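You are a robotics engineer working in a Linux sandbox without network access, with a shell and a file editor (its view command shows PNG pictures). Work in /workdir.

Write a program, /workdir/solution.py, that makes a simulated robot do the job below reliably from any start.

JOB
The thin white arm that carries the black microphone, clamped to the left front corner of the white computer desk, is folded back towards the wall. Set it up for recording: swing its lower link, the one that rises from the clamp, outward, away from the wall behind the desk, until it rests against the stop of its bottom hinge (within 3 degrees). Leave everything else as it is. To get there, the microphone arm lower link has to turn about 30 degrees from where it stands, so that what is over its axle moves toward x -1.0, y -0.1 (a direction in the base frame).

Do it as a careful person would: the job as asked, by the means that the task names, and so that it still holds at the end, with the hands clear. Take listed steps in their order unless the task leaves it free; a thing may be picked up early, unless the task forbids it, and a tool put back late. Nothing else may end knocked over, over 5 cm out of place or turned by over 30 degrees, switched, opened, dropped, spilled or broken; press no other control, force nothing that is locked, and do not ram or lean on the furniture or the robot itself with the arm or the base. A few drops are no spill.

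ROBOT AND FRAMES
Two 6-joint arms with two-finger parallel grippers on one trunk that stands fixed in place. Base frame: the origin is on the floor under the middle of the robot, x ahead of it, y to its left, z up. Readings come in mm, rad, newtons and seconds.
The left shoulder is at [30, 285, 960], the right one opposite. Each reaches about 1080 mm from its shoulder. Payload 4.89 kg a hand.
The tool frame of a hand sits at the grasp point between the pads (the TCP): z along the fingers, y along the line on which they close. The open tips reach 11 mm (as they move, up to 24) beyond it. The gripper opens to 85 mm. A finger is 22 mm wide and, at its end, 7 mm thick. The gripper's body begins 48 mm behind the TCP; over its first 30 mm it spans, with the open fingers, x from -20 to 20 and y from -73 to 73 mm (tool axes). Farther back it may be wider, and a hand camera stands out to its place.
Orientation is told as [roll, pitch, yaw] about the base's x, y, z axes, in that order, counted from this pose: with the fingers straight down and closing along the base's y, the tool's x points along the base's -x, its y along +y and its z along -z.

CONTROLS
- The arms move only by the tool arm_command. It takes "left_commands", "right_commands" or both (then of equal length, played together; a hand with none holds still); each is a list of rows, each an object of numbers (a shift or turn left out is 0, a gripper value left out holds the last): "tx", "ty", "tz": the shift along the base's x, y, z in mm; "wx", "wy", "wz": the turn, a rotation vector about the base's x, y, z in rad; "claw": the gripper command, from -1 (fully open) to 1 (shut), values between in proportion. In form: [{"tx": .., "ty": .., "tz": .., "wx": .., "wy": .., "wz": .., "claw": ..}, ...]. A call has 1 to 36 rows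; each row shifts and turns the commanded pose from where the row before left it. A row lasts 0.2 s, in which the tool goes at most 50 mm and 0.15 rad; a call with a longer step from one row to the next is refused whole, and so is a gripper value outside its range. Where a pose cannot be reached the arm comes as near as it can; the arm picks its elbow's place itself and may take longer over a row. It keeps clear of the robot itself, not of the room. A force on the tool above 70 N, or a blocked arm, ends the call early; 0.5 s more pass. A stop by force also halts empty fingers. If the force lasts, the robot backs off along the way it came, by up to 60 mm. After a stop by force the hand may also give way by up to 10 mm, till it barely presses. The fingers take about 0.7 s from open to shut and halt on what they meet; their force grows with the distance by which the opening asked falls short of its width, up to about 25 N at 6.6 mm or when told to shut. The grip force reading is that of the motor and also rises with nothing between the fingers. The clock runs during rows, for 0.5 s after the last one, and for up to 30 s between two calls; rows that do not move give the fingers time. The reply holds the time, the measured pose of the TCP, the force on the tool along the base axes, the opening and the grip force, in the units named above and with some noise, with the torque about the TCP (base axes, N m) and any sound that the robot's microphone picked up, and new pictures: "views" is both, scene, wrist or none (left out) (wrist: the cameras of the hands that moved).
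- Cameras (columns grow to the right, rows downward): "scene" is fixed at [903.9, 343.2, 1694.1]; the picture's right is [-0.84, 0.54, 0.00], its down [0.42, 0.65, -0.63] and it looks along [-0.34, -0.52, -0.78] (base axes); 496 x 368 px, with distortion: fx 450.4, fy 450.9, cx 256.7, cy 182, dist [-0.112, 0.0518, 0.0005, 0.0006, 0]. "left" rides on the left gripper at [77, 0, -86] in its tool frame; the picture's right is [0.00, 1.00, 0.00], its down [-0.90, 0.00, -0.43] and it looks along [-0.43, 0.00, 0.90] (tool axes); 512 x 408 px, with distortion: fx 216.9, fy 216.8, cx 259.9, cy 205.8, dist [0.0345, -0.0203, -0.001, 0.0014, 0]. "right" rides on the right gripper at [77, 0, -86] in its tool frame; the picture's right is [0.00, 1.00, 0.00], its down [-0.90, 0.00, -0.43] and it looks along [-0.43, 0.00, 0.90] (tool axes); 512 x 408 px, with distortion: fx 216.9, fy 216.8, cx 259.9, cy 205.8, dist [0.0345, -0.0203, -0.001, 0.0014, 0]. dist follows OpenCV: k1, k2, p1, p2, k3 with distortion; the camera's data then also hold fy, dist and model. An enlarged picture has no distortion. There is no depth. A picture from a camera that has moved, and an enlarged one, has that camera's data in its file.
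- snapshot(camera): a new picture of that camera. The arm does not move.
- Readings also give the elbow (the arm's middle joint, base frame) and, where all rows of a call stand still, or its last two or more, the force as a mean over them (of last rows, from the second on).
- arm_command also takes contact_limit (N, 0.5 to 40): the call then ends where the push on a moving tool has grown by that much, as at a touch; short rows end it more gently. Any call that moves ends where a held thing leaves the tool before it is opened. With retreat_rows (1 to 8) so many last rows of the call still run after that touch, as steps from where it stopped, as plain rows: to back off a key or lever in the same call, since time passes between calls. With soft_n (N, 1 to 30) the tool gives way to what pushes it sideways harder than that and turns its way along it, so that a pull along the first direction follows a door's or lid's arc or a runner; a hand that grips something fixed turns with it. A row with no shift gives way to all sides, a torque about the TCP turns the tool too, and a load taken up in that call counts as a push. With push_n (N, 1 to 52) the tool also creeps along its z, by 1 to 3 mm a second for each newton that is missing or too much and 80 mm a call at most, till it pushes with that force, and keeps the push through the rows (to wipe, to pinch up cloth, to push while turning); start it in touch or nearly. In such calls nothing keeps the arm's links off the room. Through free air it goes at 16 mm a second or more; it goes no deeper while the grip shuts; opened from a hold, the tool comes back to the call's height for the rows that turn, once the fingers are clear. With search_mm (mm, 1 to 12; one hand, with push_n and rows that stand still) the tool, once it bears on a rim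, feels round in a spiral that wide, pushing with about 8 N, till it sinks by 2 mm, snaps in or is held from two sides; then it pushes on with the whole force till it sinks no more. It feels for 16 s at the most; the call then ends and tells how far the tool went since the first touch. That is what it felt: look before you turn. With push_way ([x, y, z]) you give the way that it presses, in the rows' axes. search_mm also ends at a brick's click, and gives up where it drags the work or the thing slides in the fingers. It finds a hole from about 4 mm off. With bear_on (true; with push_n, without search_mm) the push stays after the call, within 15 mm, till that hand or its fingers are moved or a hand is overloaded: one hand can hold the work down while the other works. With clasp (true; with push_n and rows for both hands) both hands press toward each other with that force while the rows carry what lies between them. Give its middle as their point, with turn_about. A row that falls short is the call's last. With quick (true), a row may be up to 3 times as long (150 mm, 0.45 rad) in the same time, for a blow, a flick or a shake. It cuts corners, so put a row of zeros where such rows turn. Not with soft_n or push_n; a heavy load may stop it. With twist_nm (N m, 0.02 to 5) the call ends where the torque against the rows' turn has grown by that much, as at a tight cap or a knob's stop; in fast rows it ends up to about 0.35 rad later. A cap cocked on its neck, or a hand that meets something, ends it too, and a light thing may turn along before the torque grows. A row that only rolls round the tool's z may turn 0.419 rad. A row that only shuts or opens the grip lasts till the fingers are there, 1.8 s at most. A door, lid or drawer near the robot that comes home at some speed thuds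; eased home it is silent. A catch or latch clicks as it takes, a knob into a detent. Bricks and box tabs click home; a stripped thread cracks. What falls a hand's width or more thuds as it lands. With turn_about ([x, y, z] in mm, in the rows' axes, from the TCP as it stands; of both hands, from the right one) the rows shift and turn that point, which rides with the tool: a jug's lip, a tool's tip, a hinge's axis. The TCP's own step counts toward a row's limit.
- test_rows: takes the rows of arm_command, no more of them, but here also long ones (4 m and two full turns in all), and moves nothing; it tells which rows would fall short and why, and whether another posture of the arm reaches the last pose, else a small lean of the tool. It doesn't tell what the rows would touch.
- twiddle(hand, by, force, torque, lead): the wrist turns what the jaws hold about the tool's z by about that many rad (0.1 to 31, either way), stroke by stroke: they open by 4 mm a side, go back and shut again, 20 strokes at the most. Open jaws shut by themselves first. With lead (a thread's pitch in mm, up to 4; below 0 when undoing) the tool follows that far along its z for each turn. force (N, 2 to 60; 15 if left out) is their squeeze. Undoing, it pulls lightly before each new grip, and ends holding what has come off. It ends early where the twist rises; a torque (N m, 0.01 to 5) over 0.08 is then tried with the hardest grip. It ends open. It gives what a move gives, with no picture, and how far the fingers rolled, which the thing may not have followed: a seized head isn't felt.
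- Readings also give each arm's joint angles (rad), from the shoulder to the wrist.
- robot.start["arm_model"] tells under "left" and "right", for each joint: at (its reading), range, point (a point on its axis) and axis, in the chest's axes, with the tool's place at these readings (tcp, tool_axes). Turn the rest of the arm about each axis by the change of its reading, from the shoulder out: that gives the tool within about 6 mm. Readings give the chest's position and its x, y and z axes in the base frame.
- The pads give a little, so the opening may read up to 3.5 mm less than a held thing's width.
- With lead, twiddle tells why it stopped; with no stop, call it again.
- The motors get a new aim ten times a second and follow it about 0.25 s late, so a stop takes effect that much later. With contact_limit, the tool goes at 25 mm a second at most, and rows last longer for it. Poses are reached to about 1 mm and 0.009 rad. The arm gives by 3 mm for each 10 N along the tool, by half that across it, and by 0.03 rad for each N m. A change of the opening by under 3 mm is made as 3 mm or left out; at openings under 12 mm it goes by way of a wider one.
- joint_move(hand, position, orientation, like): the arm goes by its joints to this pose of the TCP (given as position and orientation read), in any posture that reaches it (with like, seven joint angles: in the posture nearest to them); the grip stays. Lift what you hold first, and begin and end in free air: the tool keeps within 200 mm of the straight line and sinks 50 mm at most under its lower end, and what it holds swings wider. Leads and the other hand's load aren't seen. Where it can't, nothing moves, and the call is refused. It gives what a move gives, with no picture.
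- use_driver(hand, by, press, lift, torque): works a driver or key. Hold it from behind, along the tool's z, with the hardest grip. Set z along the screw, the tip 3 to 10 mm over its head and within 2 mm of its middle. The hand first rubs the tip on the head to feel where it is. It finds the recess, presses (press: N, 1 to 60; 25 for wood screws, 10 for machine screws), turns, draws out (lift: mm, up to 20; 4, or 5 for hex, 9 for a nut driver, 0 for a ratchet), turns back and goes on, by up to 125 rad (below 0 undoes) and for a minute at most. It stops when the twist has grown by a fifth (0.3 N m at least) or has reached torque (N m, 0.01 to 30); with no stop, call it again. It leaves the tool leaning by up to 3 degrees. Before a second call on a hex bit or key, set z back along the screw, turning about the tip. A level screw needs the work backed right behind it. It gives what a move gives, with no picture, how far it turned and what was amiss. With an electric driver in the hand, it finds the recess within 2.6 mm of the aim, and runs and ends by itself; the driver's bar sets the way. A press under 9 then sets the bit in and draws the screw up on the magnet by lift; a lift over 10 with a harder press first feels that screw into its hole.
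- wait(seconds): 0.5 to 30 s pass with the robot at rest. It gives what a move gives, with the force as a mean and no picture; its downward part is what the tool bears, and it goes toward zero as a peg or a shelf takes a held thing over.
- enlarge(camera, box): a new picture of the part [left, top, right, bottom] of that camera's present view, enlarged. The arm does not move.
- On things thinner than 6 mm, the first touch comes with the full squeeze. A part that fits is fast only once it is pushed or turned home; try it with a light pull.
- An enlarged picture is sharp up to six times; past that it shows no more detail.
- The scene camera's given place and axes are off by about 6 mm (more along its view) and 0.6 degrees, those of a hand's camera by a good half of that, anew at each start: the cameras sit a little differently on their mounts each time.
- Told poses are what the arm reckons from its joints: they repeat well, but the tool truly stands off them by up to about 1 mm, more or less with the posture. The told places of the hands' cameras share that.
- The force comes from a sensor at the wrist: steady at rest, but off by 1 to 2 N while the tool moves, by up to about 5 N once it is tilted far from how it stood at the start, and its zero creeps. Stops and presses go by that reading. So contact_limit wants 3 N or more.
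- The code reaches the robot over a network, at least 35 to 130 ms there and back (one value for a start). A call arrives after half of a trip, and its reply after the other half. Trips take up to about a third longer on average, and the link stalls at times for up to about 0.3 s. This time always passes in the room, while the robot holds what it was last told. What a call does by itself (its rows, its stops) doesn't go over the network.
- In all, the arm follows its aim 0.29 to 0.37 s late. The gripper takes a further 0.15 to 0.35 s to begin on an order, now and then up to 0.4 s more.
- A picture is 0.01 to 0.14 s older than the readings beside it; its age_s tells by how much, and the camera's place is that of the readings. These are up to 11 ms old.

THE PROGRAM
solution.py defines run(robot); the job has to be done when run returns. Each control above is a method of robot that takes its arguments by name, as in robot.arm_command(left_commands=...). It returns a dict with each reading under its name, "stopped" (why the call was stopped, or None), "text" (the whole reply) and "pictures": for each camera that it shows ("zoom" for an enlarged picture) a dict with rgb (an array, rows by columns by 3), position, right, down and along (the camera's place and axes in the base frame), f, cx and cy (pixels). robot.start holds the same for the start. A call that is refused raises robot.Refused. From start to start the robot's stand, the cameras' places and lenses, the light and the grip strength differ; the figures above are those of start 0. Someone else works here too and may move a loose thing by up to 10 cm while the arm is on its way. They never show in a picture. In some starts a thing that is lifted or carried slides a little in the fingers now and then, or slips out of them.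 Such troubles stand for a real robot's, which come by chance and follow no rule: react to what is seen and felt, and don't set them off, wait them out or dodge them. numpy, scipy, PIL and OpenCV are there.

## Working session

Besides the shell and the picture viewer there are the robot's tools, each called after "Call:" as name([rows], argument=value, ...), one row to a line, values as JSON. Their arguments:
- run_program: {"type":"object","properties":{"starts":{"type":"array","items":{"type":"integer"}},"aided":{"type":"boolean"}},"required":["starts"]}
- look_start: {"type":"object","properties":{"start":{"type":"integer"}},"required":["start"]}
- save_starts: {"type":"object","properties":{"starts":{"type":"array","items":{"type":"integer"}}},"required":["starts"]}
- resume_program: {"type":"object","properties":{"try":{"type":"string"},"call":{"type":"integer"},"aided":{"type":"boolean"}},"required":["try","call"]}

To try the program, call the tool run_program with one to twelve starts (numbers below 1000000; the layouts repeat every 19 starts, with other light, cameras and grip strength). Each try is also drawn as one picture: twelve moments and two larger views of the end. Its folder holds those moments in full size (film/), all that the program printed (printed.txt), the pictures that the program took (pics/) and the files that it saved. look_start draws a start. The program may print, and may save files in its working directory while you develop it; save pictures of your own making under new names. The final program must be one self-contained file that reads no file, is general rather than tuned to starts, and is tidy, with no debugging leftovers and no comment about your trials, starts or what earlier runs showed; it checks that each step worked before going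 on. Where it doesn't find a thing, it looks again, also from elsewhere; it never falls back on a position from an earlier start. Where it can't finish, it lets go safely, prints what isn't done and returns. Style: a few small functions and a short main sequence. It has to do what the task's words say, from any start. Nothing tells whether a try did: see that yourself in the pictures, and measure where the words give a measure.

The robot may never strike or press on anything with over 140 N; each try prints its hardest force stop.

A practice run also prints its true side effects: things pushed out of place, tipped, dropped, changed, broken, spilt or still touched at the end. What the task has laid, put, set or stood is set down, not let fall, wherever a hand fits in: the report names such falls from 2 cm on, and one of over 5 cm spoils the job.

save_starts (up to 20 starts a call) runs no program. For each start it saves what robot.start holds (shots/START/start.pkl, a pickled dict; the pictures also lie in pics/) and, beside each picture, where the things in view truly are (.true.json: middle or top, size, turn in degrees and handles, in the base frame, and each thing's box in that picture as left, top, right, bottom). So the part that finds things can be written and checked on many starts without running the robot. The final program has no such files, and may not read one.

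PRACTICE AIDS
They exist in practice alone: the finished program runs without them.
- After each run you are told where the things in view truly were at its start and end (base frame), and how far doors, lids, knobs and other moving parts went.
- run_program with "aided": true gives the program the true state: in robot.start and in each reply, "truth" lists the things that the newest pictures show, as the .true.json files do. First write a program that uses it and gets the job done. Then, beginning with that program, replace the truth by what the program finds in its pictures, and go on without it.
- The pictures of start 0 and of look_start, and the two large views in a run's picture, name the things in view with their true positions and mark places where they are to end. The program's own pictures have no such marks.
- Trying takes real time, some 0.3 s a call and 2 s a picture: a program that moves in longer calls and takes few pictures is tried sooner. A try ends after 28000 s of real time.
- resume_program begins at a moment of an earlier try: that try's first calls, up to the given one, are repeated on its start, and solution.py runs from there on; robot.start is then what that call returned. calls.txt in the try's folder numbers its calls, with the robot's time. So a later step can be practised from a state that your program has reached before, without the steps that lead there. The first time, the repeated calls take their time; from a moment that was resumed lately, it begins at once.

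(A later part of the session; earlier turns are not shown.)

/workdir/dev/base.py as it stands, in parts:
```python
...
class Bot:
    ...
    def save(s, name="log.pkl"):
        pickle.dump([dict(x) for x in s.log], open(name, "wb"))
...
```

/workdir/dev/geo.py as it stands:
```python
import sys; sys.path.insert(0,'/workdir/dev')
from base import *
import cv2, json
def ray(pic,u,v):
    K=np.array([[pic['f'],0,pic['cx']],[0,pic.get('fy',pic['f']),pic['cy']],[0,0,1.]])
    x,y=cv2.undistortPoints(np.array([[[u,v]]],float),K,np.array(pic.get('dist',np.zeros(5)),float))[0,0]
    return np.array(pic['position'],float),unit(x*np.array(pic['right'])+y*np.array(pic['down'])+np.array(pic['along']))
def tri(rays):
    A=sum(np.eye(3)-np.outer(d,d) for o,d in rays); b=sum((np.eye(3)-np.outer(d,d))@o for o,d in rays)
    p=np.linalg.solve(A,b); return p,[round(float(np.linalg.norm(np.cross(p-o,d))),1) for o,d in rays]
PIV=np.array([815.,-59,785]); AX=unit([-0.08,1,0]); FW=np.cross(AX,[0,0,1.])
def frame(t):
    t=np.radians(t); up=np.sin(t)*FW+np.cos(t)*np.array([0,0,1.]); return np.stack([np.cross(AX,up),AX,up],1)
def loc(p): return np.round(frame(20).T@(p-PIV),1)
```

Call:
run_program(starts=[0,1,2], aided=true)

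```text
start 0: the program ran to its end; ended at 38 s after 28 calls; force stops 0; side effects: none; picture: runs/006_start0/film.png
truly, at the start (base frame, mm): microphone arm lower link middle [891.0, -55.0, 976.0], turned to 20.0 degrees (shut -10.0, open 25.0); microphone cable middle [694.0, -105.0, 1340.0]; game controller left stick middle [731.0, 102.0, 754.0], turned to 0.0 degrees (shut 0.0, open 22.0); black scent bottle middle [748.0, 175.0, 744.0], turned -90.0 degrees
truly, at the end (base frame, mm): microphone arm lower link middle [847.0, -57.0, 988.0], turned to 7.4 degrees (shut -10.0, open 25.0); microphone cable middle [579.0, -125.0, 1299.0]; microphone arm swivel middle [815.0, -59.0, 788.0], turned to 2.6 degrees (shut -50.0, open 35.0); game controller right stick middle [771.0, 33.0, 754.0], turned to 0.0 degrees (shut 0.0, open 22.0); game controller C button middle [741.0, 38.0, 747.0], slid to -0.0 (shut 0.0, open 1.0); audio interface dim key middle [922.0, -157.0, 788.0], slid to -0.0 (shut 0.0, open 2.0); game controller link button middle [762.0, 70.0, 747.0], slid to -0.0 (shut 0.0, open 1.0); audio interface mute key middle [923.0, -190.0, 788.0], slid to -0.0 (shut 0.0, open 2.0); game controller left stick middle [731.0, 102.0, 754.0], turned to 0.0 degrees (shut 0.0, open 22.0); audio interface low cut key middle [955.0, -156.0, 796.0], slid to -0.0 (shut 0.0, open 2.0); microphone cable to the interface middle [922.0, -93.0, 758.0]; audio interface mono key middle [956.0, -189.0, 796.0], slid to -0.0 (shut 0.0, open 2.0); game controller middle [734.0, 66.0, 724.0], turned -81.0 degrees; audio interface phantom key middle [988.0, -154.0, 803.0], slid to -0.0 (shut 0.0, open 2.0); audio interface monitor knob middle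 [934.0, -256.0, 797.0], turned to 180.0 degrees (shut 0.0, open 270.0); audio interface pad middle [990.0, -187.0, 803.0], slid to -0.0 (shut 0.0, open 2.0)
truly, parts that move: microphone arm lower link turns from -10 (shut) to 25 (open) degrees: 20 at the start, 7.4 to 20.1 on the way, 7.4 at the end; game controller left stick turns from 0 (shut) to 22 (open) degrees: 0 at the start, 0 to 0 on the way, 0 at the end; game controller link button slides from 0 (shut) to 1 (open) mm: -0 at the start, -0 to -0 on the way, -0 at the end; game controller right stick turns from 0 (shut) to 22 (open) degrees: 0 at the start, 0 to 0 on the way, 0 at the end; game controller D button slides from 0 (shut) to 1 (open) mm: -0 at the start, -0 to -0 on the way, -0 at the end; microphone arm swivel turns from -50 (shut) to 35 (open) degrees: -0 at the start, -0 to 2.6 on the way, 2.6 at the end; audio interface dim key slides from 0 (shut) to 2 (open) mm: -0 at the start, -0 to -0 on the way, -0 at the end; audio interface low cut key slides from 0 (shut) to 2 (open) mm: -0 at the start, -0 to -0 on the way, -0 at the end
, 2.042, 0.737, -1.527] [48.8, -402.1, 1385.0] [1.6, -0.1, -0.7]
left at [ 519.7  300.8 1079.4] err 1.0 0.007 None [-0.042, -0.239, 0.0, 2.066, 2.171, 1.552, -0.042] [-39.9, 408.8, 1373.1] [0.0, -0.1, -0.5]
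left at [ 659.9  299.3 1060.4] err 0.8 0.007 None [-0.321, 0.089, 0.0, 2.011, 2.466, 0.792, -1.077] [97.9, 425.2, 1383.0] [-0.8, -1.3, -0.4]
left at [ 599.8  129.9 1060.3] err 0.4 0.006 None [0.182, 0.07, 0.0, 2.147, 3.035, 1.346, -0.204] [88.0, 407.9, 1384.1] [-0.5, -0.5, -0.4]
left at [ 770.3  149.7 1055.9] err 0.8 0.008 None [-0.04, 0.435, 0.0, 1.613, 2.536, 0.824, -0.902] [239.0, 420.1, 1346.0] [-0.4, -1.4, -0.7]
left at [ 679.2   55.1 1056.3] err 0.4 0.008 None [0.298, 0.318, 0.0, 1.873, 3.056, 1.436, -0.11] [184.9, 374.0, 1364.1] [0.0, -0.4, -0.7]
left at [ 653.   -68.6 1057. ] err 1.2 0.006 None [0.681, 0.52, 0.0, 1.532, 2.763, 2.129, 0.545] [220.0, 281.9, 1329.0] [-0.3, 0.5, -1.3]
left at [ 795.9  -57.4 1082.6] err 0.9 0.007 None [0.578, 0.801, 0.0, 1.246, 3.183, 2.168, 0.255] [312.0, 246.9, 1255.8] [-0.7, 0.3, -1.2]
left at [ 918.7  -48.1 1038.2] err 0.9 0.006 None [0.483, 1.082, 0.0, 0.831, 3.084, 2.082, 0.208] [388.9, 239.1, 1160.0] [0.2, 0.0, -1.3]
pre None {'lower link': 20.0, 'swivel': -0.0} [ 918.7  -47.7 1038.2] pitch/yaw [-19.8   4.   -0.2] F [ 1.4  0.6 -0.2] T [-0.08 -0.09  0.07] 29.9 0.0
grip None {'lower link': 20.1, 'swivel': 1.8} [ 919.1  -51.2 1038.3] pitch/yaw [-19.8   4.8   0.1] F [ 1.3 -2.  -1. ] T [-0.27 -0.04 -0.09] 10.7 17.7
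0 None {'lower link': 18.2, 'swivel': 2.6} [ 909.1  -50.4 1041.4] pitch/yaw [-17.7   7.7   0.8] F [ 2.1 -1.8 19.3] T [-0.11 -0.15  0.08] 10.7 18.0
1 None {'lower link': 14.4, 'swivel': 2.6} [ 891.9  -52.6 1047.4] pitch/yaw [-13.9   7.7   0.7] F [ 4.5  0.6 17.1] T [ 0.02 -0.17  0.  ] 10.7 18.1
2 None {'lower link': 10.2, 'swivel': 2.6} [ 872.6  -54.9 1052.1] pitch/yaw [-9.8  7.3  0.6] F [ 5.4  4.  14.2] T [ 0.14 -0.11  0.03] 10.7 17.0
3 stopped in row 4 (left hand): the force on the tool changed by as much as was asked; the commanded pose now lies on the row's line, as far along as the tool got {'lower link': 7.4, 'swivel': 2.6} [ 859.6  -56.6 1054.7] pitch/yaw [-7.3  7.4  0.6] F [ 4.1 -0.1 -6.1] T [-0.09 -0.37  0.21] 11.3 18.6
open None {'lower link': 7.4, 'swivel': 2.6} [ 859.7  -56.4 1054.7] pitch/yaw [-7.4  7.1  0.6] F [ 1.9 -0.2  0. ] T [-0.17 -0.17  0.14] 85.3 0.0
left at [ 735.1  -71.8 1071.2] err 3.4 0.012 None [0.677, 0.883, 0.0, 1.299, 3.56, 2.372, 0.122] [311.1, 208.9, 1230.1] [0.0, 0.3, -2.2]

start 1: the program ran to its end; ended at 53 s after 32 calls; force stops 0; side effects: none; picture: runs/006_start1/film.png
truly, at the start (base frame, mm): microphone arm lower link middle [891.0, -5.0, 976.0], turned to 20.0 degrees (shut -10.0, open 25.0); microphone cable middle [694.0, -55.0, 1340.0]
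truly, at the end (base frame, mm): microphone arm lower link middle [786.0, -14.0, 988.0], turned to -10.0 degrees (shut -10.0, open 25.0); microphone arm swivel middle [815.0, -9.0, 788.0], turned to 1.8 degrees (shut -50.0, open 35.0); microphone cable middle [436.0, -86.0, 1202.0]; game controller right stick middle [771.0, 83.0, 754.0], turned to 0.0 degrees (shut 0.0, open 22.0); game controller link button middle [762.0, 120.0, 747.0], slid to -0.0 (shut 0.0, open 1.0); game controller left stick middle [731.0, 152.0, 754.0], turned to 0.0 degrees (shut 0.0, open 22.0); game controller middle [734.0, 116.0, 724.0], turned -81.0 degrees; audio interface dim key middle [922.0, -107.0, 788.0], slid to -0.0 (shut 0.0, open 2.0); audio interface mute key middle [923.0, -140.0, 788.0], slid to -0.0 (shut 0.0, open 2.0); microphone cable to the interface middle [922.0, -43.0, 758.0]; audio interface low cut key middle [955.0, -105.0, 796.0], slid to -0.0 (shut 0.0, open 2.0); black scent bottle middle [748.0, 225.0, 744.0], turned -90.0 degrees; audio interface mono key middle [956.0, -138.0, 796.0], slid to -0.0 (shut 0.0, open 2.0); white gaming headset middle [885.0, 102.0, 783.0], turned -90.0 degrees; headphone plug middle [884.0, -226.0, 765.0], turned -88.0 degrees; audio interface monitor knob middle [934.0, -206.0, 797.0], turned to 180.0 degrees (shut 0.0, open 270.0)
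truly, parts that move: microphone arm lower link turns from -10 (shut) to 25 (open) degrees: 20 at the start, -10 to 20.1 on the way, -10 at the end; game controller left stick turns from 0 (shut) to 22 (open) degrees: 0 at the start, 0 to 0 on the way, 0 at the end; game controller link button slides from 0 (shut) to 1 (open) mm: -0 at the start, -0 to -0 on the way, -0 at the end; game controller right stick turns from 0 (shut) to 22 (open) degrees: 0 at the start, 0 to 0 on the way, 0 at the end; microphone arm swivel turns from -50 (shut) to 35 (open) degrees: -0 at the start, -0 to 1.8 on the way, 1.8 at the end; audio interface dim key slides from 0 (shut) to 2 (open) mm: -0 at the start, -0 to -0 on the way, -0 at the end; audio interface low cut key slides from 0 (shut) to 2 (open) mm: -0 at the start, -0 to -0 on the way, -0 at the end; audio interface mute key slides from 0 (shut) to 2 (open) mm: -0 at the start, -0 to -0 on the way, -0 at the end
 1352.1] [0.1, -2.4, -0.2]
left at [ 672.9  104.7 1047. ] err 1.0 0.007 None [0.204, 0.265, 0.0, 1.969, 3.082, 1.36, -0.178] [167.9, 390.9, 1370.0] [-0.7, -2.6, -0.5]
left at [ 646.7  -20.4 1048.1] err 0.9 0.004 None [0.627, 0.452, 0.0, 1.674, 2.862, 2.096, 0.499] [206.0, 306.0, 1341.9] [-1.2, -1.4, -0.9]
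left at [ 788.6   -6.6 1073.7] err 1.3 0.006 None [0.522, 0.733, 0.0, 1.403, 3.288, 2.122, 0.232] [303.2, 271.9, 1276.1] [-1.9, -2.3, -0.9]
left at [9.1140e+02 4.0000e-01 1.0301e+03] err 0.7 0.003 None [0.431, 1.0, 0.0, 1.019, 3.199, 2.037, 0.183] [381.9, 263.9, 1189.9] [-1.9, -2.0, -0.6]
pre None {'lower link': 20.0, 'swivel': -0.0} [9.1150e+02 4.0000e-01 1.0301e+03] pitch/yaw [-19.9   3.9   0. ] F [ 1.1 -2.5 -1.5] T [-0.29 -0.12 -0.03] 30.3 0.1
grip None {'lower link': 20.1, 'swivel': 1.4} [ 912.3   -3.  1030.1] pitch/yaw [-20.    4.1   0.1] F [ 1.6 -3.5 -3.3] T [-0.22  0.25 -0.12] 10.8 33.1
0 None {'lower link': 17.8, 'swivel': 1.7} [ 901.7   -3.4 1033.9] pitch/yaw [-16.6   5.1   0.3] F [-0.7 -6.4 18. ] T [ 0.02 -0.4  -0.1 ] 10.8 33.2
1 None {'lower link': 13.6, 'swivel': 1.7} [ 883.2   -5.2 1039.5] pitch/yaw [-12.6   5.    0.4] F [ 1.7 -8.9 14.3] T [-0.24 -0.11  0.16] 10.8 33.0
2 None {'lower link': 9.6, 'swivel': 1.7} [ 865.4   -7.2 1043.8] pitch/yaw [-9.   5.1  0.4] F [ 3.8 -5.3 12.3] T [ 0.05 -0.36  0.32] 10.8 32.9
3 None {'lower link': 5.0, 'swivel': 1.7} [ 844.8   -9.4 1047.1] pitch/yaw [-4.5  5.1  0.5] F [ 3.9 -6.1 10.3] T [-0.02 -0.33  0.26] 10.8 33.3
4 None {'lower link': 1.0, 'swivel': 1.7} [ 826.1  -11.4 1048.3] pitch/yaw [-0.1  5.3  0.6] F [ 6.6 -7.7  9.5] T [-0.08 -0.08 -0.28] 10.8 33.4
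5 None {'lower link': -3.1, 'swivel': 1.8} [ 807.3  -13.3 1048.8] pitch/yaw [4.6 5.6 0.6] F [ 6.5 -2.5  6.4] T [-0.03  0.29 -0.28] 10.8 33.8
6 None {'lower link': -7.5, 'swivel': 1.8} [ 786.9  -15.4 1047.4] pitch/yaw [9.2 5.7 0.6] F [ 4.9 -5.5  3.6] T [-0.08 -0.07  0.11] 10.8 33.7
7 stopped in row 4 (left hand): the force on the tool changed by as much as was asked; the commanded pose now lies on the row's line, as far along as the tool got {'lower link': -10.0, 'swivel': 1.8} [ 775.6  -16.4 1046.1] pitch/yaw [12.7  5.5  0.7] F [-0.4 -6.3 -2.3] T [-0.18 -0.18  0.17] 10.8 33.5
open None {'lower link': -10.0, 'swivel': 1.8} [ 775.7  -16.3 1046. ] pitch/yaw [12.5  5.2  0.7] F [-0.4 -2.3 -2.8] T [-0.3   0.08 -0.04] 85.2 0.1
left at [ 649.1  -28.4 1018.6] err 0.9 0.011 None [0.698, 1.023, 0.0, 1.457, 4.349, 2.346, -0.22] [333.0, 180.9, 1181.0] [-2.8, -3.1, 0.0]

start 2: the program ran to its end; ended at 47 s after 33 calls; force stops 0; side effects: none; picture: runs/006_start2/film.png
truly, at the start (base frame, mm): microphone arm lower link middle [941.0, -5.0, 976.0], turned to 20.0 degrees (shut -10.0, open 25.0); microphone cable middle [744.0, -55.0, 1340.0]
truly, at the end (base frame, mm): microphone arm lower link middle [836.0, -14.0, 988.0], turned to -10.0 degrees (shut -10.0, open 25.0); microphone cable middle [487.0, -90.0, 1202.0]; microphone arm swivel middle [865.0, -9.0, 788.0], turned to 2.4 degrees (shut -50.0, open 35.0); game controller right stick middle [821.0, 83.0, 754.0], turned to 0.0 degrees (shut 0.0, open 22.0); game controller link button middle [812.0, 120.0, 747.0], slid to -0.0 (shut 0.0, open 1.0); game controller left stick middle [781.0, 152.0, 754.0], turned to 0.0 degrees (shut 0.0, open 22.0); game controller middle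 [784.0, 116.0, 724.0], turned -81.0 degrees; audio interface dim key middle [972.0, -107.0, 788.0], slid to -0.0 (shut 0.0, open 2.0); audio interface mute key middle [973.0, -140.0, 788.0], slid to -0.0 (shut 0.0, open 2.0); microphone cable to the interface middle [972.0, -43.0, 758.0]; audio interface low cut key middle [1005.0, -105.0, 796.0], slid to -0.0 (shut 0.0, open 2.0); black scent bottle middle [798.0, 225.0, 744.0], turned -90.0 degrees; headphone plug middle [934.0, -226.0, 765.0], turned -88.0 degrees; white gaming headset middle [935.0, 102.0, 783.0], turned -90.0 degrees; audio interface mono key middle [1006.0, -138.0, 796.0], slid to -0.0 (shut 0.0, open 2.0); audio interface monitor knob middle [984.0, -206.0, 797.0], turned to 180.0 degrees (shut 0.0, open 270.0)
truly, parts that move: microphone arm lower link turns from -10 (shut) to 25 (open) degrees: 20 at the start, -10 to 20 on the way, -10 at the end; game controller left stick turns from 0 (shut) to 22 (open) degrees: 0 at the start, 0 to 0 on the way, 0 at the end; game controller link button slides from 0 (shut) to 1 (open) mm: -0 at the start, -0 to -0 on the way, -0 at the end; game controller right stick turns from 0 (shut) to 22 (open) degrees: 0 at the start, 0 to 0 on the way, 0 at the end; game controller D button slides from 0 (shut) to 1 (open) mm: -0 at the start, -0 to -0 on the way, -0 at the end; microphone arm swivel turns from -50 (shut) to 35 (open) degrees: -0 at the start, -0 to 2.4 on the way, 2.4 at the end; light remote warm key slides from 0 (shut) to 1 (open) mm: -0 at the start, -0 to -0 on the way, -0 at the end; audio interface dim key slides from 0 (shut) to 2 (open) mm: -0 at the start, -0 to -0 on the way, -0 at the end
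9, -0.187] [200.0, 385.9, 1359.9] [0.2, -0.3, 1.1]
left at [ 698.   -22.3 1059. ] err 0.3 0.008 None [0.581, 0.518, 0.0, 1.538, 2.805, 2.061, 0.459] [231.8, 299.1, 1328.8] [-0.1, 0.3, 2.0]
left at [ 841.5  -13.1 1085.4] err 1.0 0.008 None [0.499, 0.826, 0.0, 1.196, 3.173, 2.129, 0.237] [330.8, 264.2, 1247.9] [-0.2, 0.6, 1.3]
left at [ 961.5   -1.1 1041.5] err 0.9 0.006 None [0.417, 1.127, 0.0, 0.731, 3.035, 2.066, 0.194] [408.0, 257.8, 1141.9] [-0.8, 1.4, 1.8]
pre None {'lower link': 20.0, 'swivel': -0.0} [ 9.6150e+02 -1.0000e+00  1.0417e+03] pitch/yaw [-19.7   6.4   0.1] F [-1.5  1.3 -1.2] T [ 0.28  0.11 -0.05] 30.0 0.0
grip None {'lower link': 20.0, 'swivel': 0.7} [ 962.3   -3.3 1041.6] pitch/yaw [-19.6   5.5   0.7] F [-1.6 -1.8 -2. ] T [ 0.38  0.14 -0.08] 11.0 16.8
0 None {'lower link': 19.6, 'swivel': 2.4} [ 952.6   -1.5 1044.1] pitch/yaw [-16.9   6.7   0.5] F [-1.2  0.3 16.4] T [ 0.45  0.16 -0.22] 11.0 28.0
1 None {'lower link': 15.6, 'swivel': 2.4} [ 934.4   -3.5 1049.4] pitch/yaw [-13.1   6.1   0.3] F [-0.1  3.  16.5] T [ 0.5   0.29 -0.08] 11.0 27.5
2 None {'lower link': 11.8, 'swivel': 2.4} [ 916.8   -5.3 1053.7] pitch/yaw [-9.4  5.8  0.4] F [ 3.5  4.  14.5] T [ 0.5   0.1  -0.33] 11.0 28.0
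3 None {'lower link': 7.7, 'swivel': 2.4} [ 897.5   -8.  1056.9] pitch/yaw [-5.   5.4  0.4] F [ 5.2  3.5 13.6] T [ 0.44  0.33 -0.34] 11.0 27.7
4 None {'lower link': 3.4, 'swivel': 2.4} [ 877.   -10.3 1058.2] pitch/yaw [0.1 5.4 0.5] F [3.4 2.4 9.2] T [0.31 0.42 0.09] 11.0 27.8
5 None {'lower link': -0.6, 'swivel': 2.4} [ 858.2  -12.4 1058.2] pitch/yaw [4.9 5.2 0.6] F [ 4.   0.8 10.3] T [ 0.48  0.28 -0.06] 10.6 27.9
6 None {'lower link': -4.3, 'swivel': 2.4} [ 840.4  -14.5 1057.4] pitch/yaw [9.1 5.3 0.7] F [5.4 3.8 7.3] T [0.28 0.21 0.01] 11.0 28.0
7 None {'lower link': -8.6, 'swivel': 2.4} [ 820.4  -16.9 1054.8] pitch/yaw [14.2  5.   0.8] F [ 3.9 -2.3  5.6] T [ 0.16 -0.14  0.2 ] 10.6 27.6
8 stopped in row 4 (left hand): the force on the tool changed by as much as was asked; the commanded pose now lies on the row's line, as far along as the tool got {'lower link': -10.0, 'swivel': 2.4} [ 813.5  -17.8 1053.3] pitch/yaw [16.4  5.1  0.9] F [ 0.8 -0.6  1.6] T [ 0.32 -0.63 -0.18] 10.6 27.9
open None {'lower link': -10.0, 'swivel': 2.4} [ 813.6  -17.5 1053.8] pitch/yaw [16.   5.   1.1] F [-0.6  0.9  0.4] T [ 0.23 -0.07 -0.1 ] 85.1 0.1
left at [ 689.2  -28.  1017.9] err 0.4 0.002 None [0.648, 1.096, 0.0, 1.33, 4.363, 2.271, -0.262] [357.0, 187.2, 1154.0] [0.1, 1.9, -0.1]
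```

```bash
cd /workdir && grep -h "^err" runs/006_start*/printed.txt; python3 -c "
from PIL import Image
import numpy as np,pickle
D=pickle.load(open('runs/006_start1/views.pkl','rb'))
ks=['R1','L1','L2','N1','N2','N3','S','Rheld','Rend']
ims=[(255*(D[k]['rgb'][::-1,::-1]/255.)**0.6).astype(np.uint8)[:408] for k in ks]
M=np.vstack([np.hstack(ims[3*i:3*i+3]) for i in range(3)])
Image.fromarray(M).save('pics/a.png')
print({k:(D[k]['f'],D[k]['cx'],D[k]['cy']) for k in ks})
"
```

```text
err [ 3.3  3.9  2.7 -0.5]
err [-3.6  3.  -6.  -0.6]
err [-2.1 -2.1  5.5  1.5]
{'R1': (437.8, 264.1, 192.1), 'L1': (437.8, 264.1, 192.1), 'L2': (437.8, 264.1, 192.1), 'N1': (319.5, 262.7, 212.7), 'N2': (319.5, 262.7, 212.7), 'N3': (319.5, 262.7, 212.7), 'S': (317.6, 263.1, 300.5), 'Rheld': (437.8, 264.1, 192.1), 'Rend': (437.8, 264.1, 192.1)}
```

View /workdir/pics/a.png

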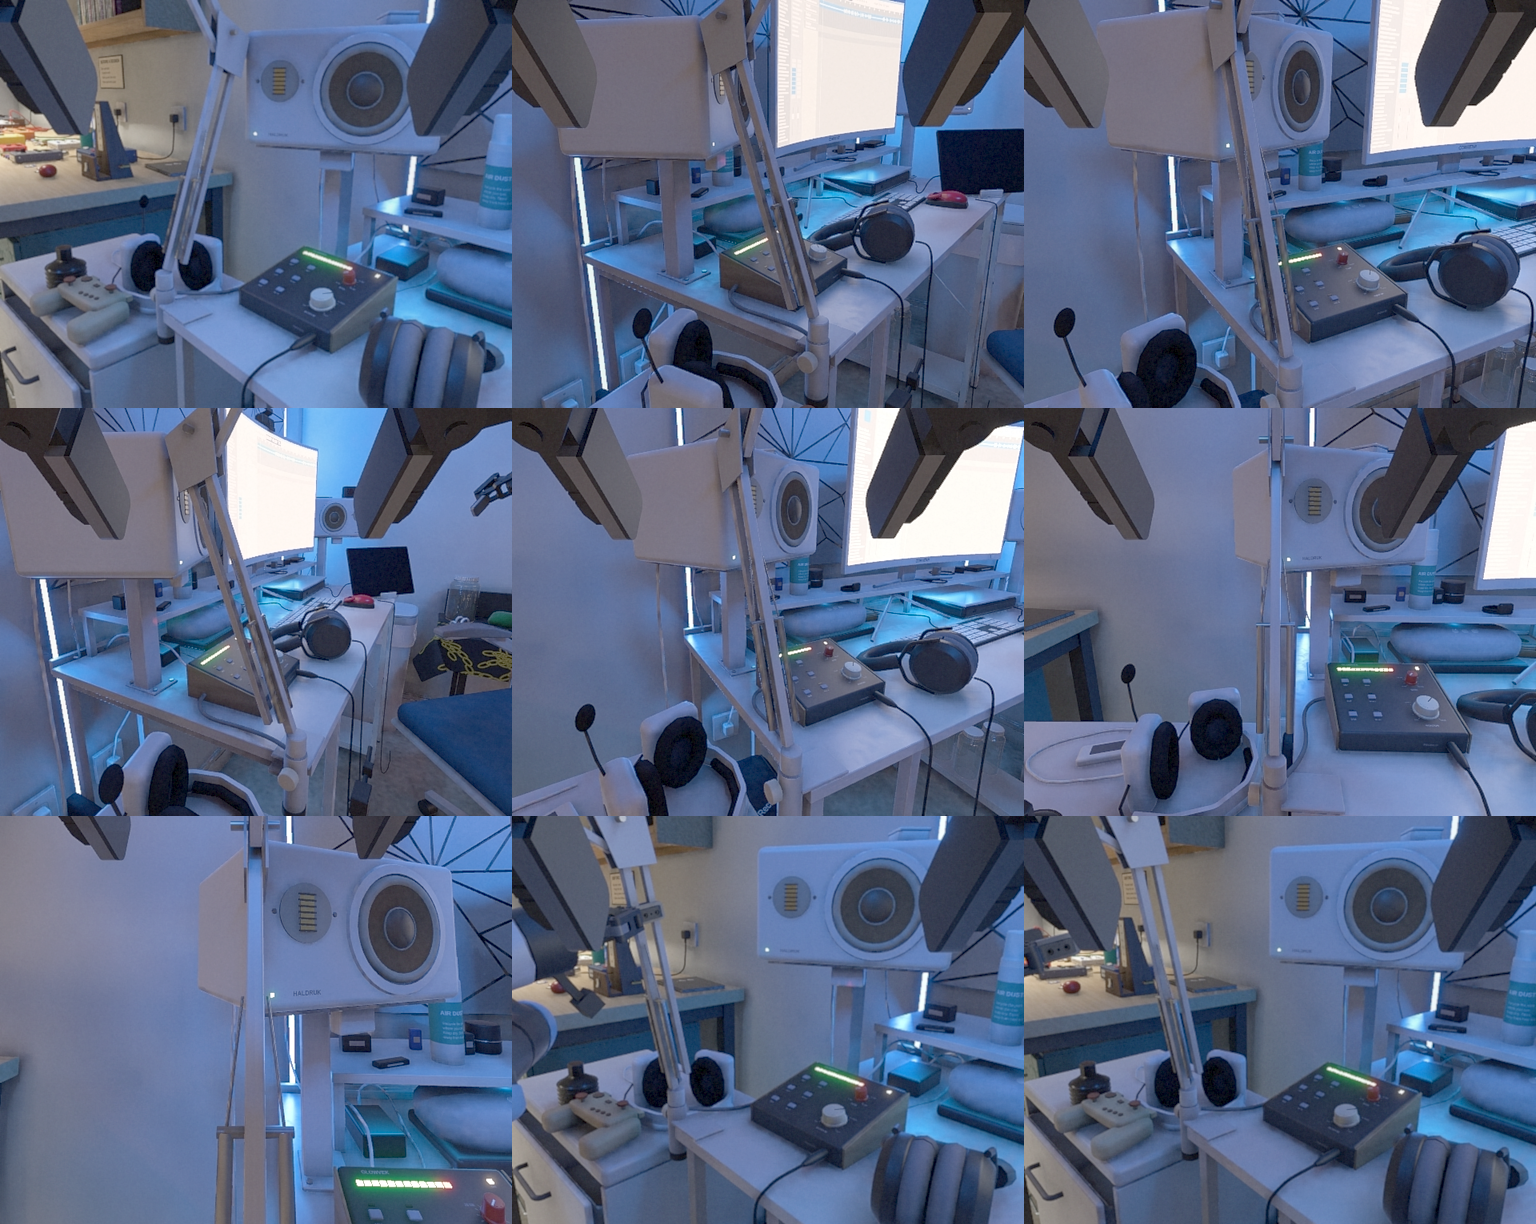

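```bash
cd /workdir && cat > /tmp/m2.py <<'EOF'
import sys; sys.path.insert(0,'/workdir/dev')
from geo import *
from PIL import Image
L=pickle.load(open('runs/004_start0/log.pkl','rb'))
Z=[r['pictures']['zoom'] for r in L if 'zoom' in r.get('pictures',{})]
def zp(k,x,y): return ray(Z[k],511-(x%400+56),409-(y%408))
def onplane(r,n,d):
    o,v=r; return o+v*((d+ (PIV-o)@n)/(v@n))
for n,k,x,y,yy in [('pl low front',3,1428,200,7),('pl low rear',3,1348,266,7),('pl rear up',3,1326,128,7),('pl top',3,1423,8,7),('knob',3,1362,94,18),
  ('R pl low front',15,1364,583,-11),('R low rear',15,1466,659,-11),('R rear up',15,1503,487,-11),('R knob',15,1452,445,-22)]:
    print(n,loc(onplane(zp(k,x,y),AX,yy)))
for n,a,b in [('post top centre',(1,627,299),(9,587,335)),]:
    p,e=tri([zp(*a),zp(*b),zp(5,632,698)]); print(n,p-PIV,e)
print('post width', [loc(onplane(zp(9,x,385),FW,0)) for x in (543,631)])
EOF
python3 /tmp/m2.py
cat > dev/per.py <<'EOF'
import numpy as np, cv2
from scipy.spatial.transform import Rotation
# from, to (link axes: x toward the wall, y along the hinge, z up the link; origin on the hinge), half width, square?
RODS = [((0, 0, 20), (0, 0, 165), 5.5, True), ((0, 0, 165), (0, 0, 312), 5.5, True),
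        ((25, 0, 32), (25, 0, 170), 5.0, True), ((25, 0, 170), (25, 0, 314), 5.0, True),
        ((0, 16, 41), (0, 16, 154), 3.8, False), ((0, -16, 41), (0, -16, 154), 3.8, False),
        ((0, -21, 156), (0, 21, 156), 1.7, False),
        ((-13, 8.5, 314), (39, 8.5, 315), 0, False), ((-13, -8.5, 314), (39, -8.5, 315), 0, False),
        ((39, 8.5, 315), (33, 8.5, 375), 0, False), ((39, -8.5, 315), (33, -8.5, 375), 0, False)]
def axes(links):
    return Rotation.from_euler("ZY", np.atleast_2d(links)[:, 3:], degrees=True).as_matrix()
def outline(links, pic):
    F = axes(links)
    eye = np.einsum("nij,ni->nj", F, pic["position"] - links[:, :3])
    K = np.array([pic["f"] * pic["right"] + pic["cx"] * pic["along"], pic["f"] * pic["down"] + pic["cy"] * pic["along"], pic["along"]]) @ F
    for a, b, half, square in RODS:
        a, b = np.array(a, float), np.array(b, float)
        side = np.cross(b - a, a - eye); side /= np.linalg.norm(side, axis=1, keepdims=True)
        side *= half * (np.abs(side).sum(1, keepdims=True) if square else 1)
        for s in ((side, -side) if half else (side,)):
            ends = np.einsum("nij,knj->kni", K, np.stack([a + s - eye, b + s - eye]))
            yield ends[..., :2] / ends[..., 2:]
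def draw(pic, link, col=(255, 255, 0), S=1):
    im = np.ascontiguousarray((255 * (pic["rgb"] / 255.) ** 0.6).astype(np.uint8))
    im = cv2.resize(im, None, fx=S, fy=S, interpolation=cv2.INTER_CUBIC)
    ov = im.copy()
    for e in outline(np.atleast_2d(link), pic):
        p, q = (((e[:, 0] + .5) * S - .5) * 16).astype(int)
        cv2.line(ov, tuple(map(int, p)), tuple(map(int, q)), col, 1, cv2.LINE_AA, 4)
    return cv2.addWeighted(im, .5, ov, .5, 0)[::-1, ::-1]
EOF
python3 - <<'EOF'
import sys; sys.path.insert(0,'/workdir/dev')
from per import *
import pickle
from PIL import Image
L=pickle.load(open('/workdir/runs/004_start0/log.pkl','rb'))
Z=[r['pictures']['zoom'] for r in L if 'zoom' in r.get('pictures',{})]
link=np.array([815,-59.5,785,4.,20])
ims=[draw(Z[k],link)[:408,56:456] for k in (1,2,3,7,5,6,10,15)]
Image.fromarray(np.vstack([np.hstack(ims[:4]),np.hstack(ims[4:])])).save('/workdir/pics/a.png')
EOF
```

```text
pl low front [-12.7   7.  314.5]
pl low rear [ 37.4   7.  315.4]
pl rear up [ 30.5   7.  374.3]
pl top [-34.    7.  380.3]
knob [ -4.   18.  362.1]
R pl low front [-16.4 -11.  321.8]
R low rear [ 36.7 -11.  321.9]
R rear up [ 31.8 -11.  382.5]
R knob [ -5.1 -22.  371.5]
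post top centre [ 2.42392227  1.36354343 16.67149841] [0.4, 0.6, 0.5]
post width [array([-1.1, 13.1,  3.1]), array([ -1.2, -10. ,   3.2])]
```

View /workdir/pics/a.png

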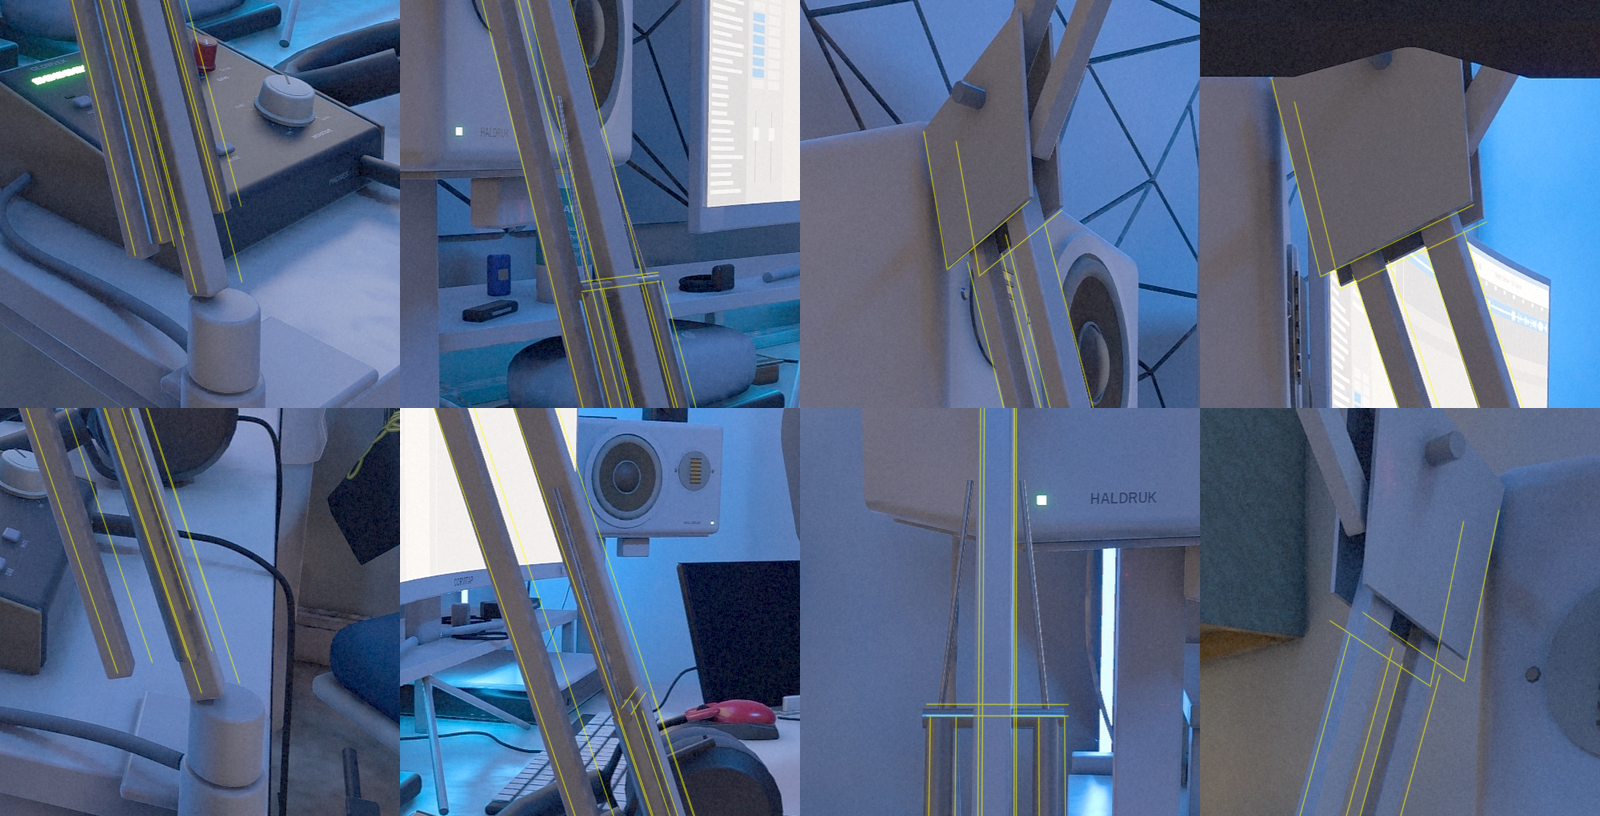

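```bash
cd /workdir && cat >> dev/per.py <<'EOF'
BINS = 36
def edge_maps(pic, across=1.0, along=5.0):
    image = cv2.GaussianBlur(np.sqrt(pic["rgb"].astype(np.float32)), (0, 0), across)
    gx, gy = cv2.Sobel(image, -1, 1, 0), cv2.Sobel(image, -1, 0, 1)
    y, x = np.mgrid[-12:13, -12:13]
    maps = []
    for angle in np.arange(BINS) * np.pi / BINS:
        c, s = float(np.cos(angle)), float(np.sin(angle))
        stroke = np.exp(-((x * c + y * s) / along) ** 2 / 2 - ((y * c - x * s) / 0.5) ** 2 / 2)
        maps.append(np.linalg.norm(cv2.filter2D(gy * c - gx * s, -1, stroke / stroke.sum()), axis=2))
    maps = np.array(maps)
    surround = cv2.GaussianBlur(maps.max(0), (0, 0), 3) + 3 * np.median(maps)
    return maps / surround
def view_score(links, pic, maps, n=12):
    total, weight = 0, 0
    H, W = maps.shape[1:]
    t = ((np.arange(n) + .5) / n)[:, None, None]
    for p, q in outline(links, pic):
        d = q - p
        k = np.rint(np.arctan2(d[:, 1], d[:, 0]) * BINS / np.pi).astype(int) % BINS
        uv = np.rint(p + t * d).astype(int)
        u, v = uv[..., 0], uv[..., 1]
        ok = (u >= 0) & (u < W) & (v >= 0) & (v < H)
        total = total + (maps[k, v.clip(0, H - 1), u.clip(0, W - 1)] * ok).mean(0); weight += 1
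    return total / weight
EOF
cat > /tmp/fitgeo.py <<'EOF'
import sys; sys.path.insert(0,'/workdir/dev')
import per, pickle, time
from per import *
from PIL import Image
from scipy.optimize import minimize
from scipy.ndimage import map_coordinates
L=pickle.load(open('/workdir/runs/004_start0/log.pkl','rb'))
Z=[r['pictures']['zoom'] for r in L if 'zoom' in r.get('pictures',{})][:12]
t=time.time(); M=[edge_maps(z,1.2) for z in Z]; print(time.time()-t)
def rods(g):
    h1,h2,x2,dx2,xs,dxs,ys,rs,zp,zl,px0,px1,py,pxt,pdz=g
    return [((0,0,20),(0,0,165),h1,True),((0,0,165),(0,0,312),h1,True),((x2-dx2,0,32),(x2,0,170),h2,True),((x2,0,170),(x2+dx2,0,314),h2,True),
      ((xs-dxs,ys,41),(xs,ys,154),rs,False),((xs-dxs,-ys,41),(xs,-ys,154),rs,False),((xs,-21,zp),(xs,21,zp),1.5,False),
      ((px0,py,zl),(px1,py,zl+pdz),0,False),((px0,-py,zl),(px1,-py,zl+pdz),0,False),((px1,py,zl+pdz),(pxt,py,375),0,False),((px1,-py,zl+pdz),(pxt,-py,375),0,False)]
g0=np.array([5.5,5,26,0,0,0,15.7,3.8,156,314,-9,42,8.5,37,0])
def sc(x):
    per.RODS[:]=rods(x[11:]); tot=0
    for z,m in zip(Z,M):
        B=np.array([z['right'],z['down'],z['along']]); Q=Rotation.from_rotvec(B.T@x[8:11]*.003).as_matrix()
        z2=dict(z,position=z['position']+B.T@x[5:8],right=Q@z['right'],down=Q@z['down'],along=Q@z['along'])
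        for p,q in outline(x[None,:5],z2):
            d=(q-p)[0]; k=int(round(np.arctan2(d[1],d[0])*BINS/np.pi))%BINS
            n=int(min(300,np.linalg.norm(d)/3))+2
            uv=p+np.linspace(0,1,n)[:,None]*d
            tot+=(map_coordinates(m[k],uv.T[::-1],order=1,cval=0.3)-.3).sum()
    return -tot+1.0*(x[5:11]**2).sum()
x=np.r_[820,-59,783.5,4.,18.3,np.zeros(6),g0]
rng=np.random.default_rng(0); best=sc(x); sg=np.r_[1,1,1,.3,.15,np.ones(6)*.7,np.ones(15)*.6]
for it in range(9000):
    y=x+sg*rng.normal(size=len(x))*(rng.random(len(x))<.12)*rng.choice([.3,1,2]); s=sc(y)
    if s<best: best,x=s,y
    if it%1500==0: print(it,round(best),x.round(1),flush=True)
print(x[:11].round(2)); print(dict(zip('h1,h2,x2,dx2,xs,dxs,ys,rs,zp,zl,px0,px1,py,pxt,pdz'.split(','),x[11:].round(1))))
sc(x)
def cor(z):
    B=np.array([z['right'],z['down'],z['along']]); Q=Rotation.from_rotvec(B.T@x[8:11]*.003).as_matrix()
    return dict(z,position=z['position']+B.T@x[5:8],right=Q@z['right'],down=Q@z['down'],along=Q@z['along'])
ims=[draw(cor(Z[k]),x[:5])[:408,56:456] for k in (1,2,3,7,5,6,10,9)]
Image.fromarray(np.vstack([np.hstack(ims[:4]),np.hstack(ims[4:])])).save('/workdir/pics/a.png')
EOF
python3 /tmp/fitgeo.py
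```

```text
20.998621225357056
0 -2354 [820.  -59.  783.5   4.   18.3   0.    0.    0.    0.    0.    0.    5.5
   5.   26.    0.    0.    0.   15.7   3.8 156.  314.   -9.   42.    8.5
  37.    0. ]
1500 -4120 [ 8.204e+02 -5.830e+01  7.839e+02  3.200e+00  1.840e+01 -5.000e-01
  1.200e+00  1.000e+00 -8.000e-01 -5.000e-01  2.300e+00  5.500e+00
  4.300e+00  2.550e+01  1.100e+00 -1.700e+00  1.000e-01  1.520e+01
  3.500e+00  1.563e+02  3.106e+02 -8.300e+00  4.060e+01  7.000e+00
  3.700e+01 -1.800e+00]
3000 -4250 [ 8.203e+02 -5.800e+01  7.837e+02  3.100e+00  1.840e+01 -5.000e-01
  1.200e+00  1.300e+00 -4.000e-01 -3.000e-01  2.600e+00  5.600e+00
  4.200e+00  2.560e+01  6.000e-01 -1.500e+00  0.000e+00  1.510e+01
  3.500e+00  1.563e+02  3.103e+02 -8.800e+00  4.040e+01  7.000e+00
  3.620e+01 -1.500e+00]
4500 -4275 [ 8.203e+02 -5.800e+01  7.838e+02  3.100e+00  1.850e+01 -4.000e-01
  1.200e+00  1.400e+00 -5.000e-01 -2.000e-01  2.600e+00  5.600e+00
  4.200e+00  2.560e+01  6.000e-01 -1.500e+00 -1.000e-01  1.500e+01
  3.400e+00  1.563e+02  3.100e+02 -9.400e+00  4.030e+01  6.800e+00
  3.600e+01 -1.100e+00]
6000 -4288 [ 8.203e+02 -5.800e+01  7.838e+02  3.100e+00  1.850e+01 -4.000e-01
  1.100e+00  1.400e+00 -6.000e-01 -2.000e-01  2.600e+00  5.500e+00
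  4.200e+00  2.560e+01  5.000e-01 -1.500e+00 -1.000e-01  1.500e+01
  3.400e+00  1.564e+02  3.100e+02 -1.020e+01  4.010e+01  6.800e+00
  3.600e+01 -1.100e+00]
7500 -4300 [ 8.203e+02 -5.800e+01  7.838e+02  3.100e+00  1.850e+01 -4.000e-01
  7.000e-01  1.500e+00 -1.000e+00 -2.000e-01  2.600e+00  5.500e+00
  4.200e+00  2.560e+01  6.000e-01 -1.500e+00 -1.000e-01  1.500e+01
  3.400e+00  1.564e+02  3.101e+02 -1.240e+01  4.030e+01  6.800e+00
  3.600e+01 -1.100e+00]
[ 8.2033e+02 -5.7950e+01  7.8375e+02  3.0700e+00  1.8500e+01 -3.8000e-01
  6.7000e-01  1.5000e+00 -9.7000e-01 -2.5000e-01  2.5700e+00]
{'h1': np.float64(5.5), 'h2': np.float64(4.2), 'x2': np.float64(25.6), 'dx2': np.float64(0.5), 'xs': np.float64(-1.5), 'dxs': np.float64(-0.1), 'ys': np.float64(15.0), 'rs': np.float64(3.4), 'zp': np.float64(156.4), 'zl': np.float64(310.1), 'px0': np.float64(-12.3), 'px1': np.float64(40.4), 'py': np.float64(6.8), 'pxt': np.float64(35.9), 'pdz': np.float64(-1.1)}
```

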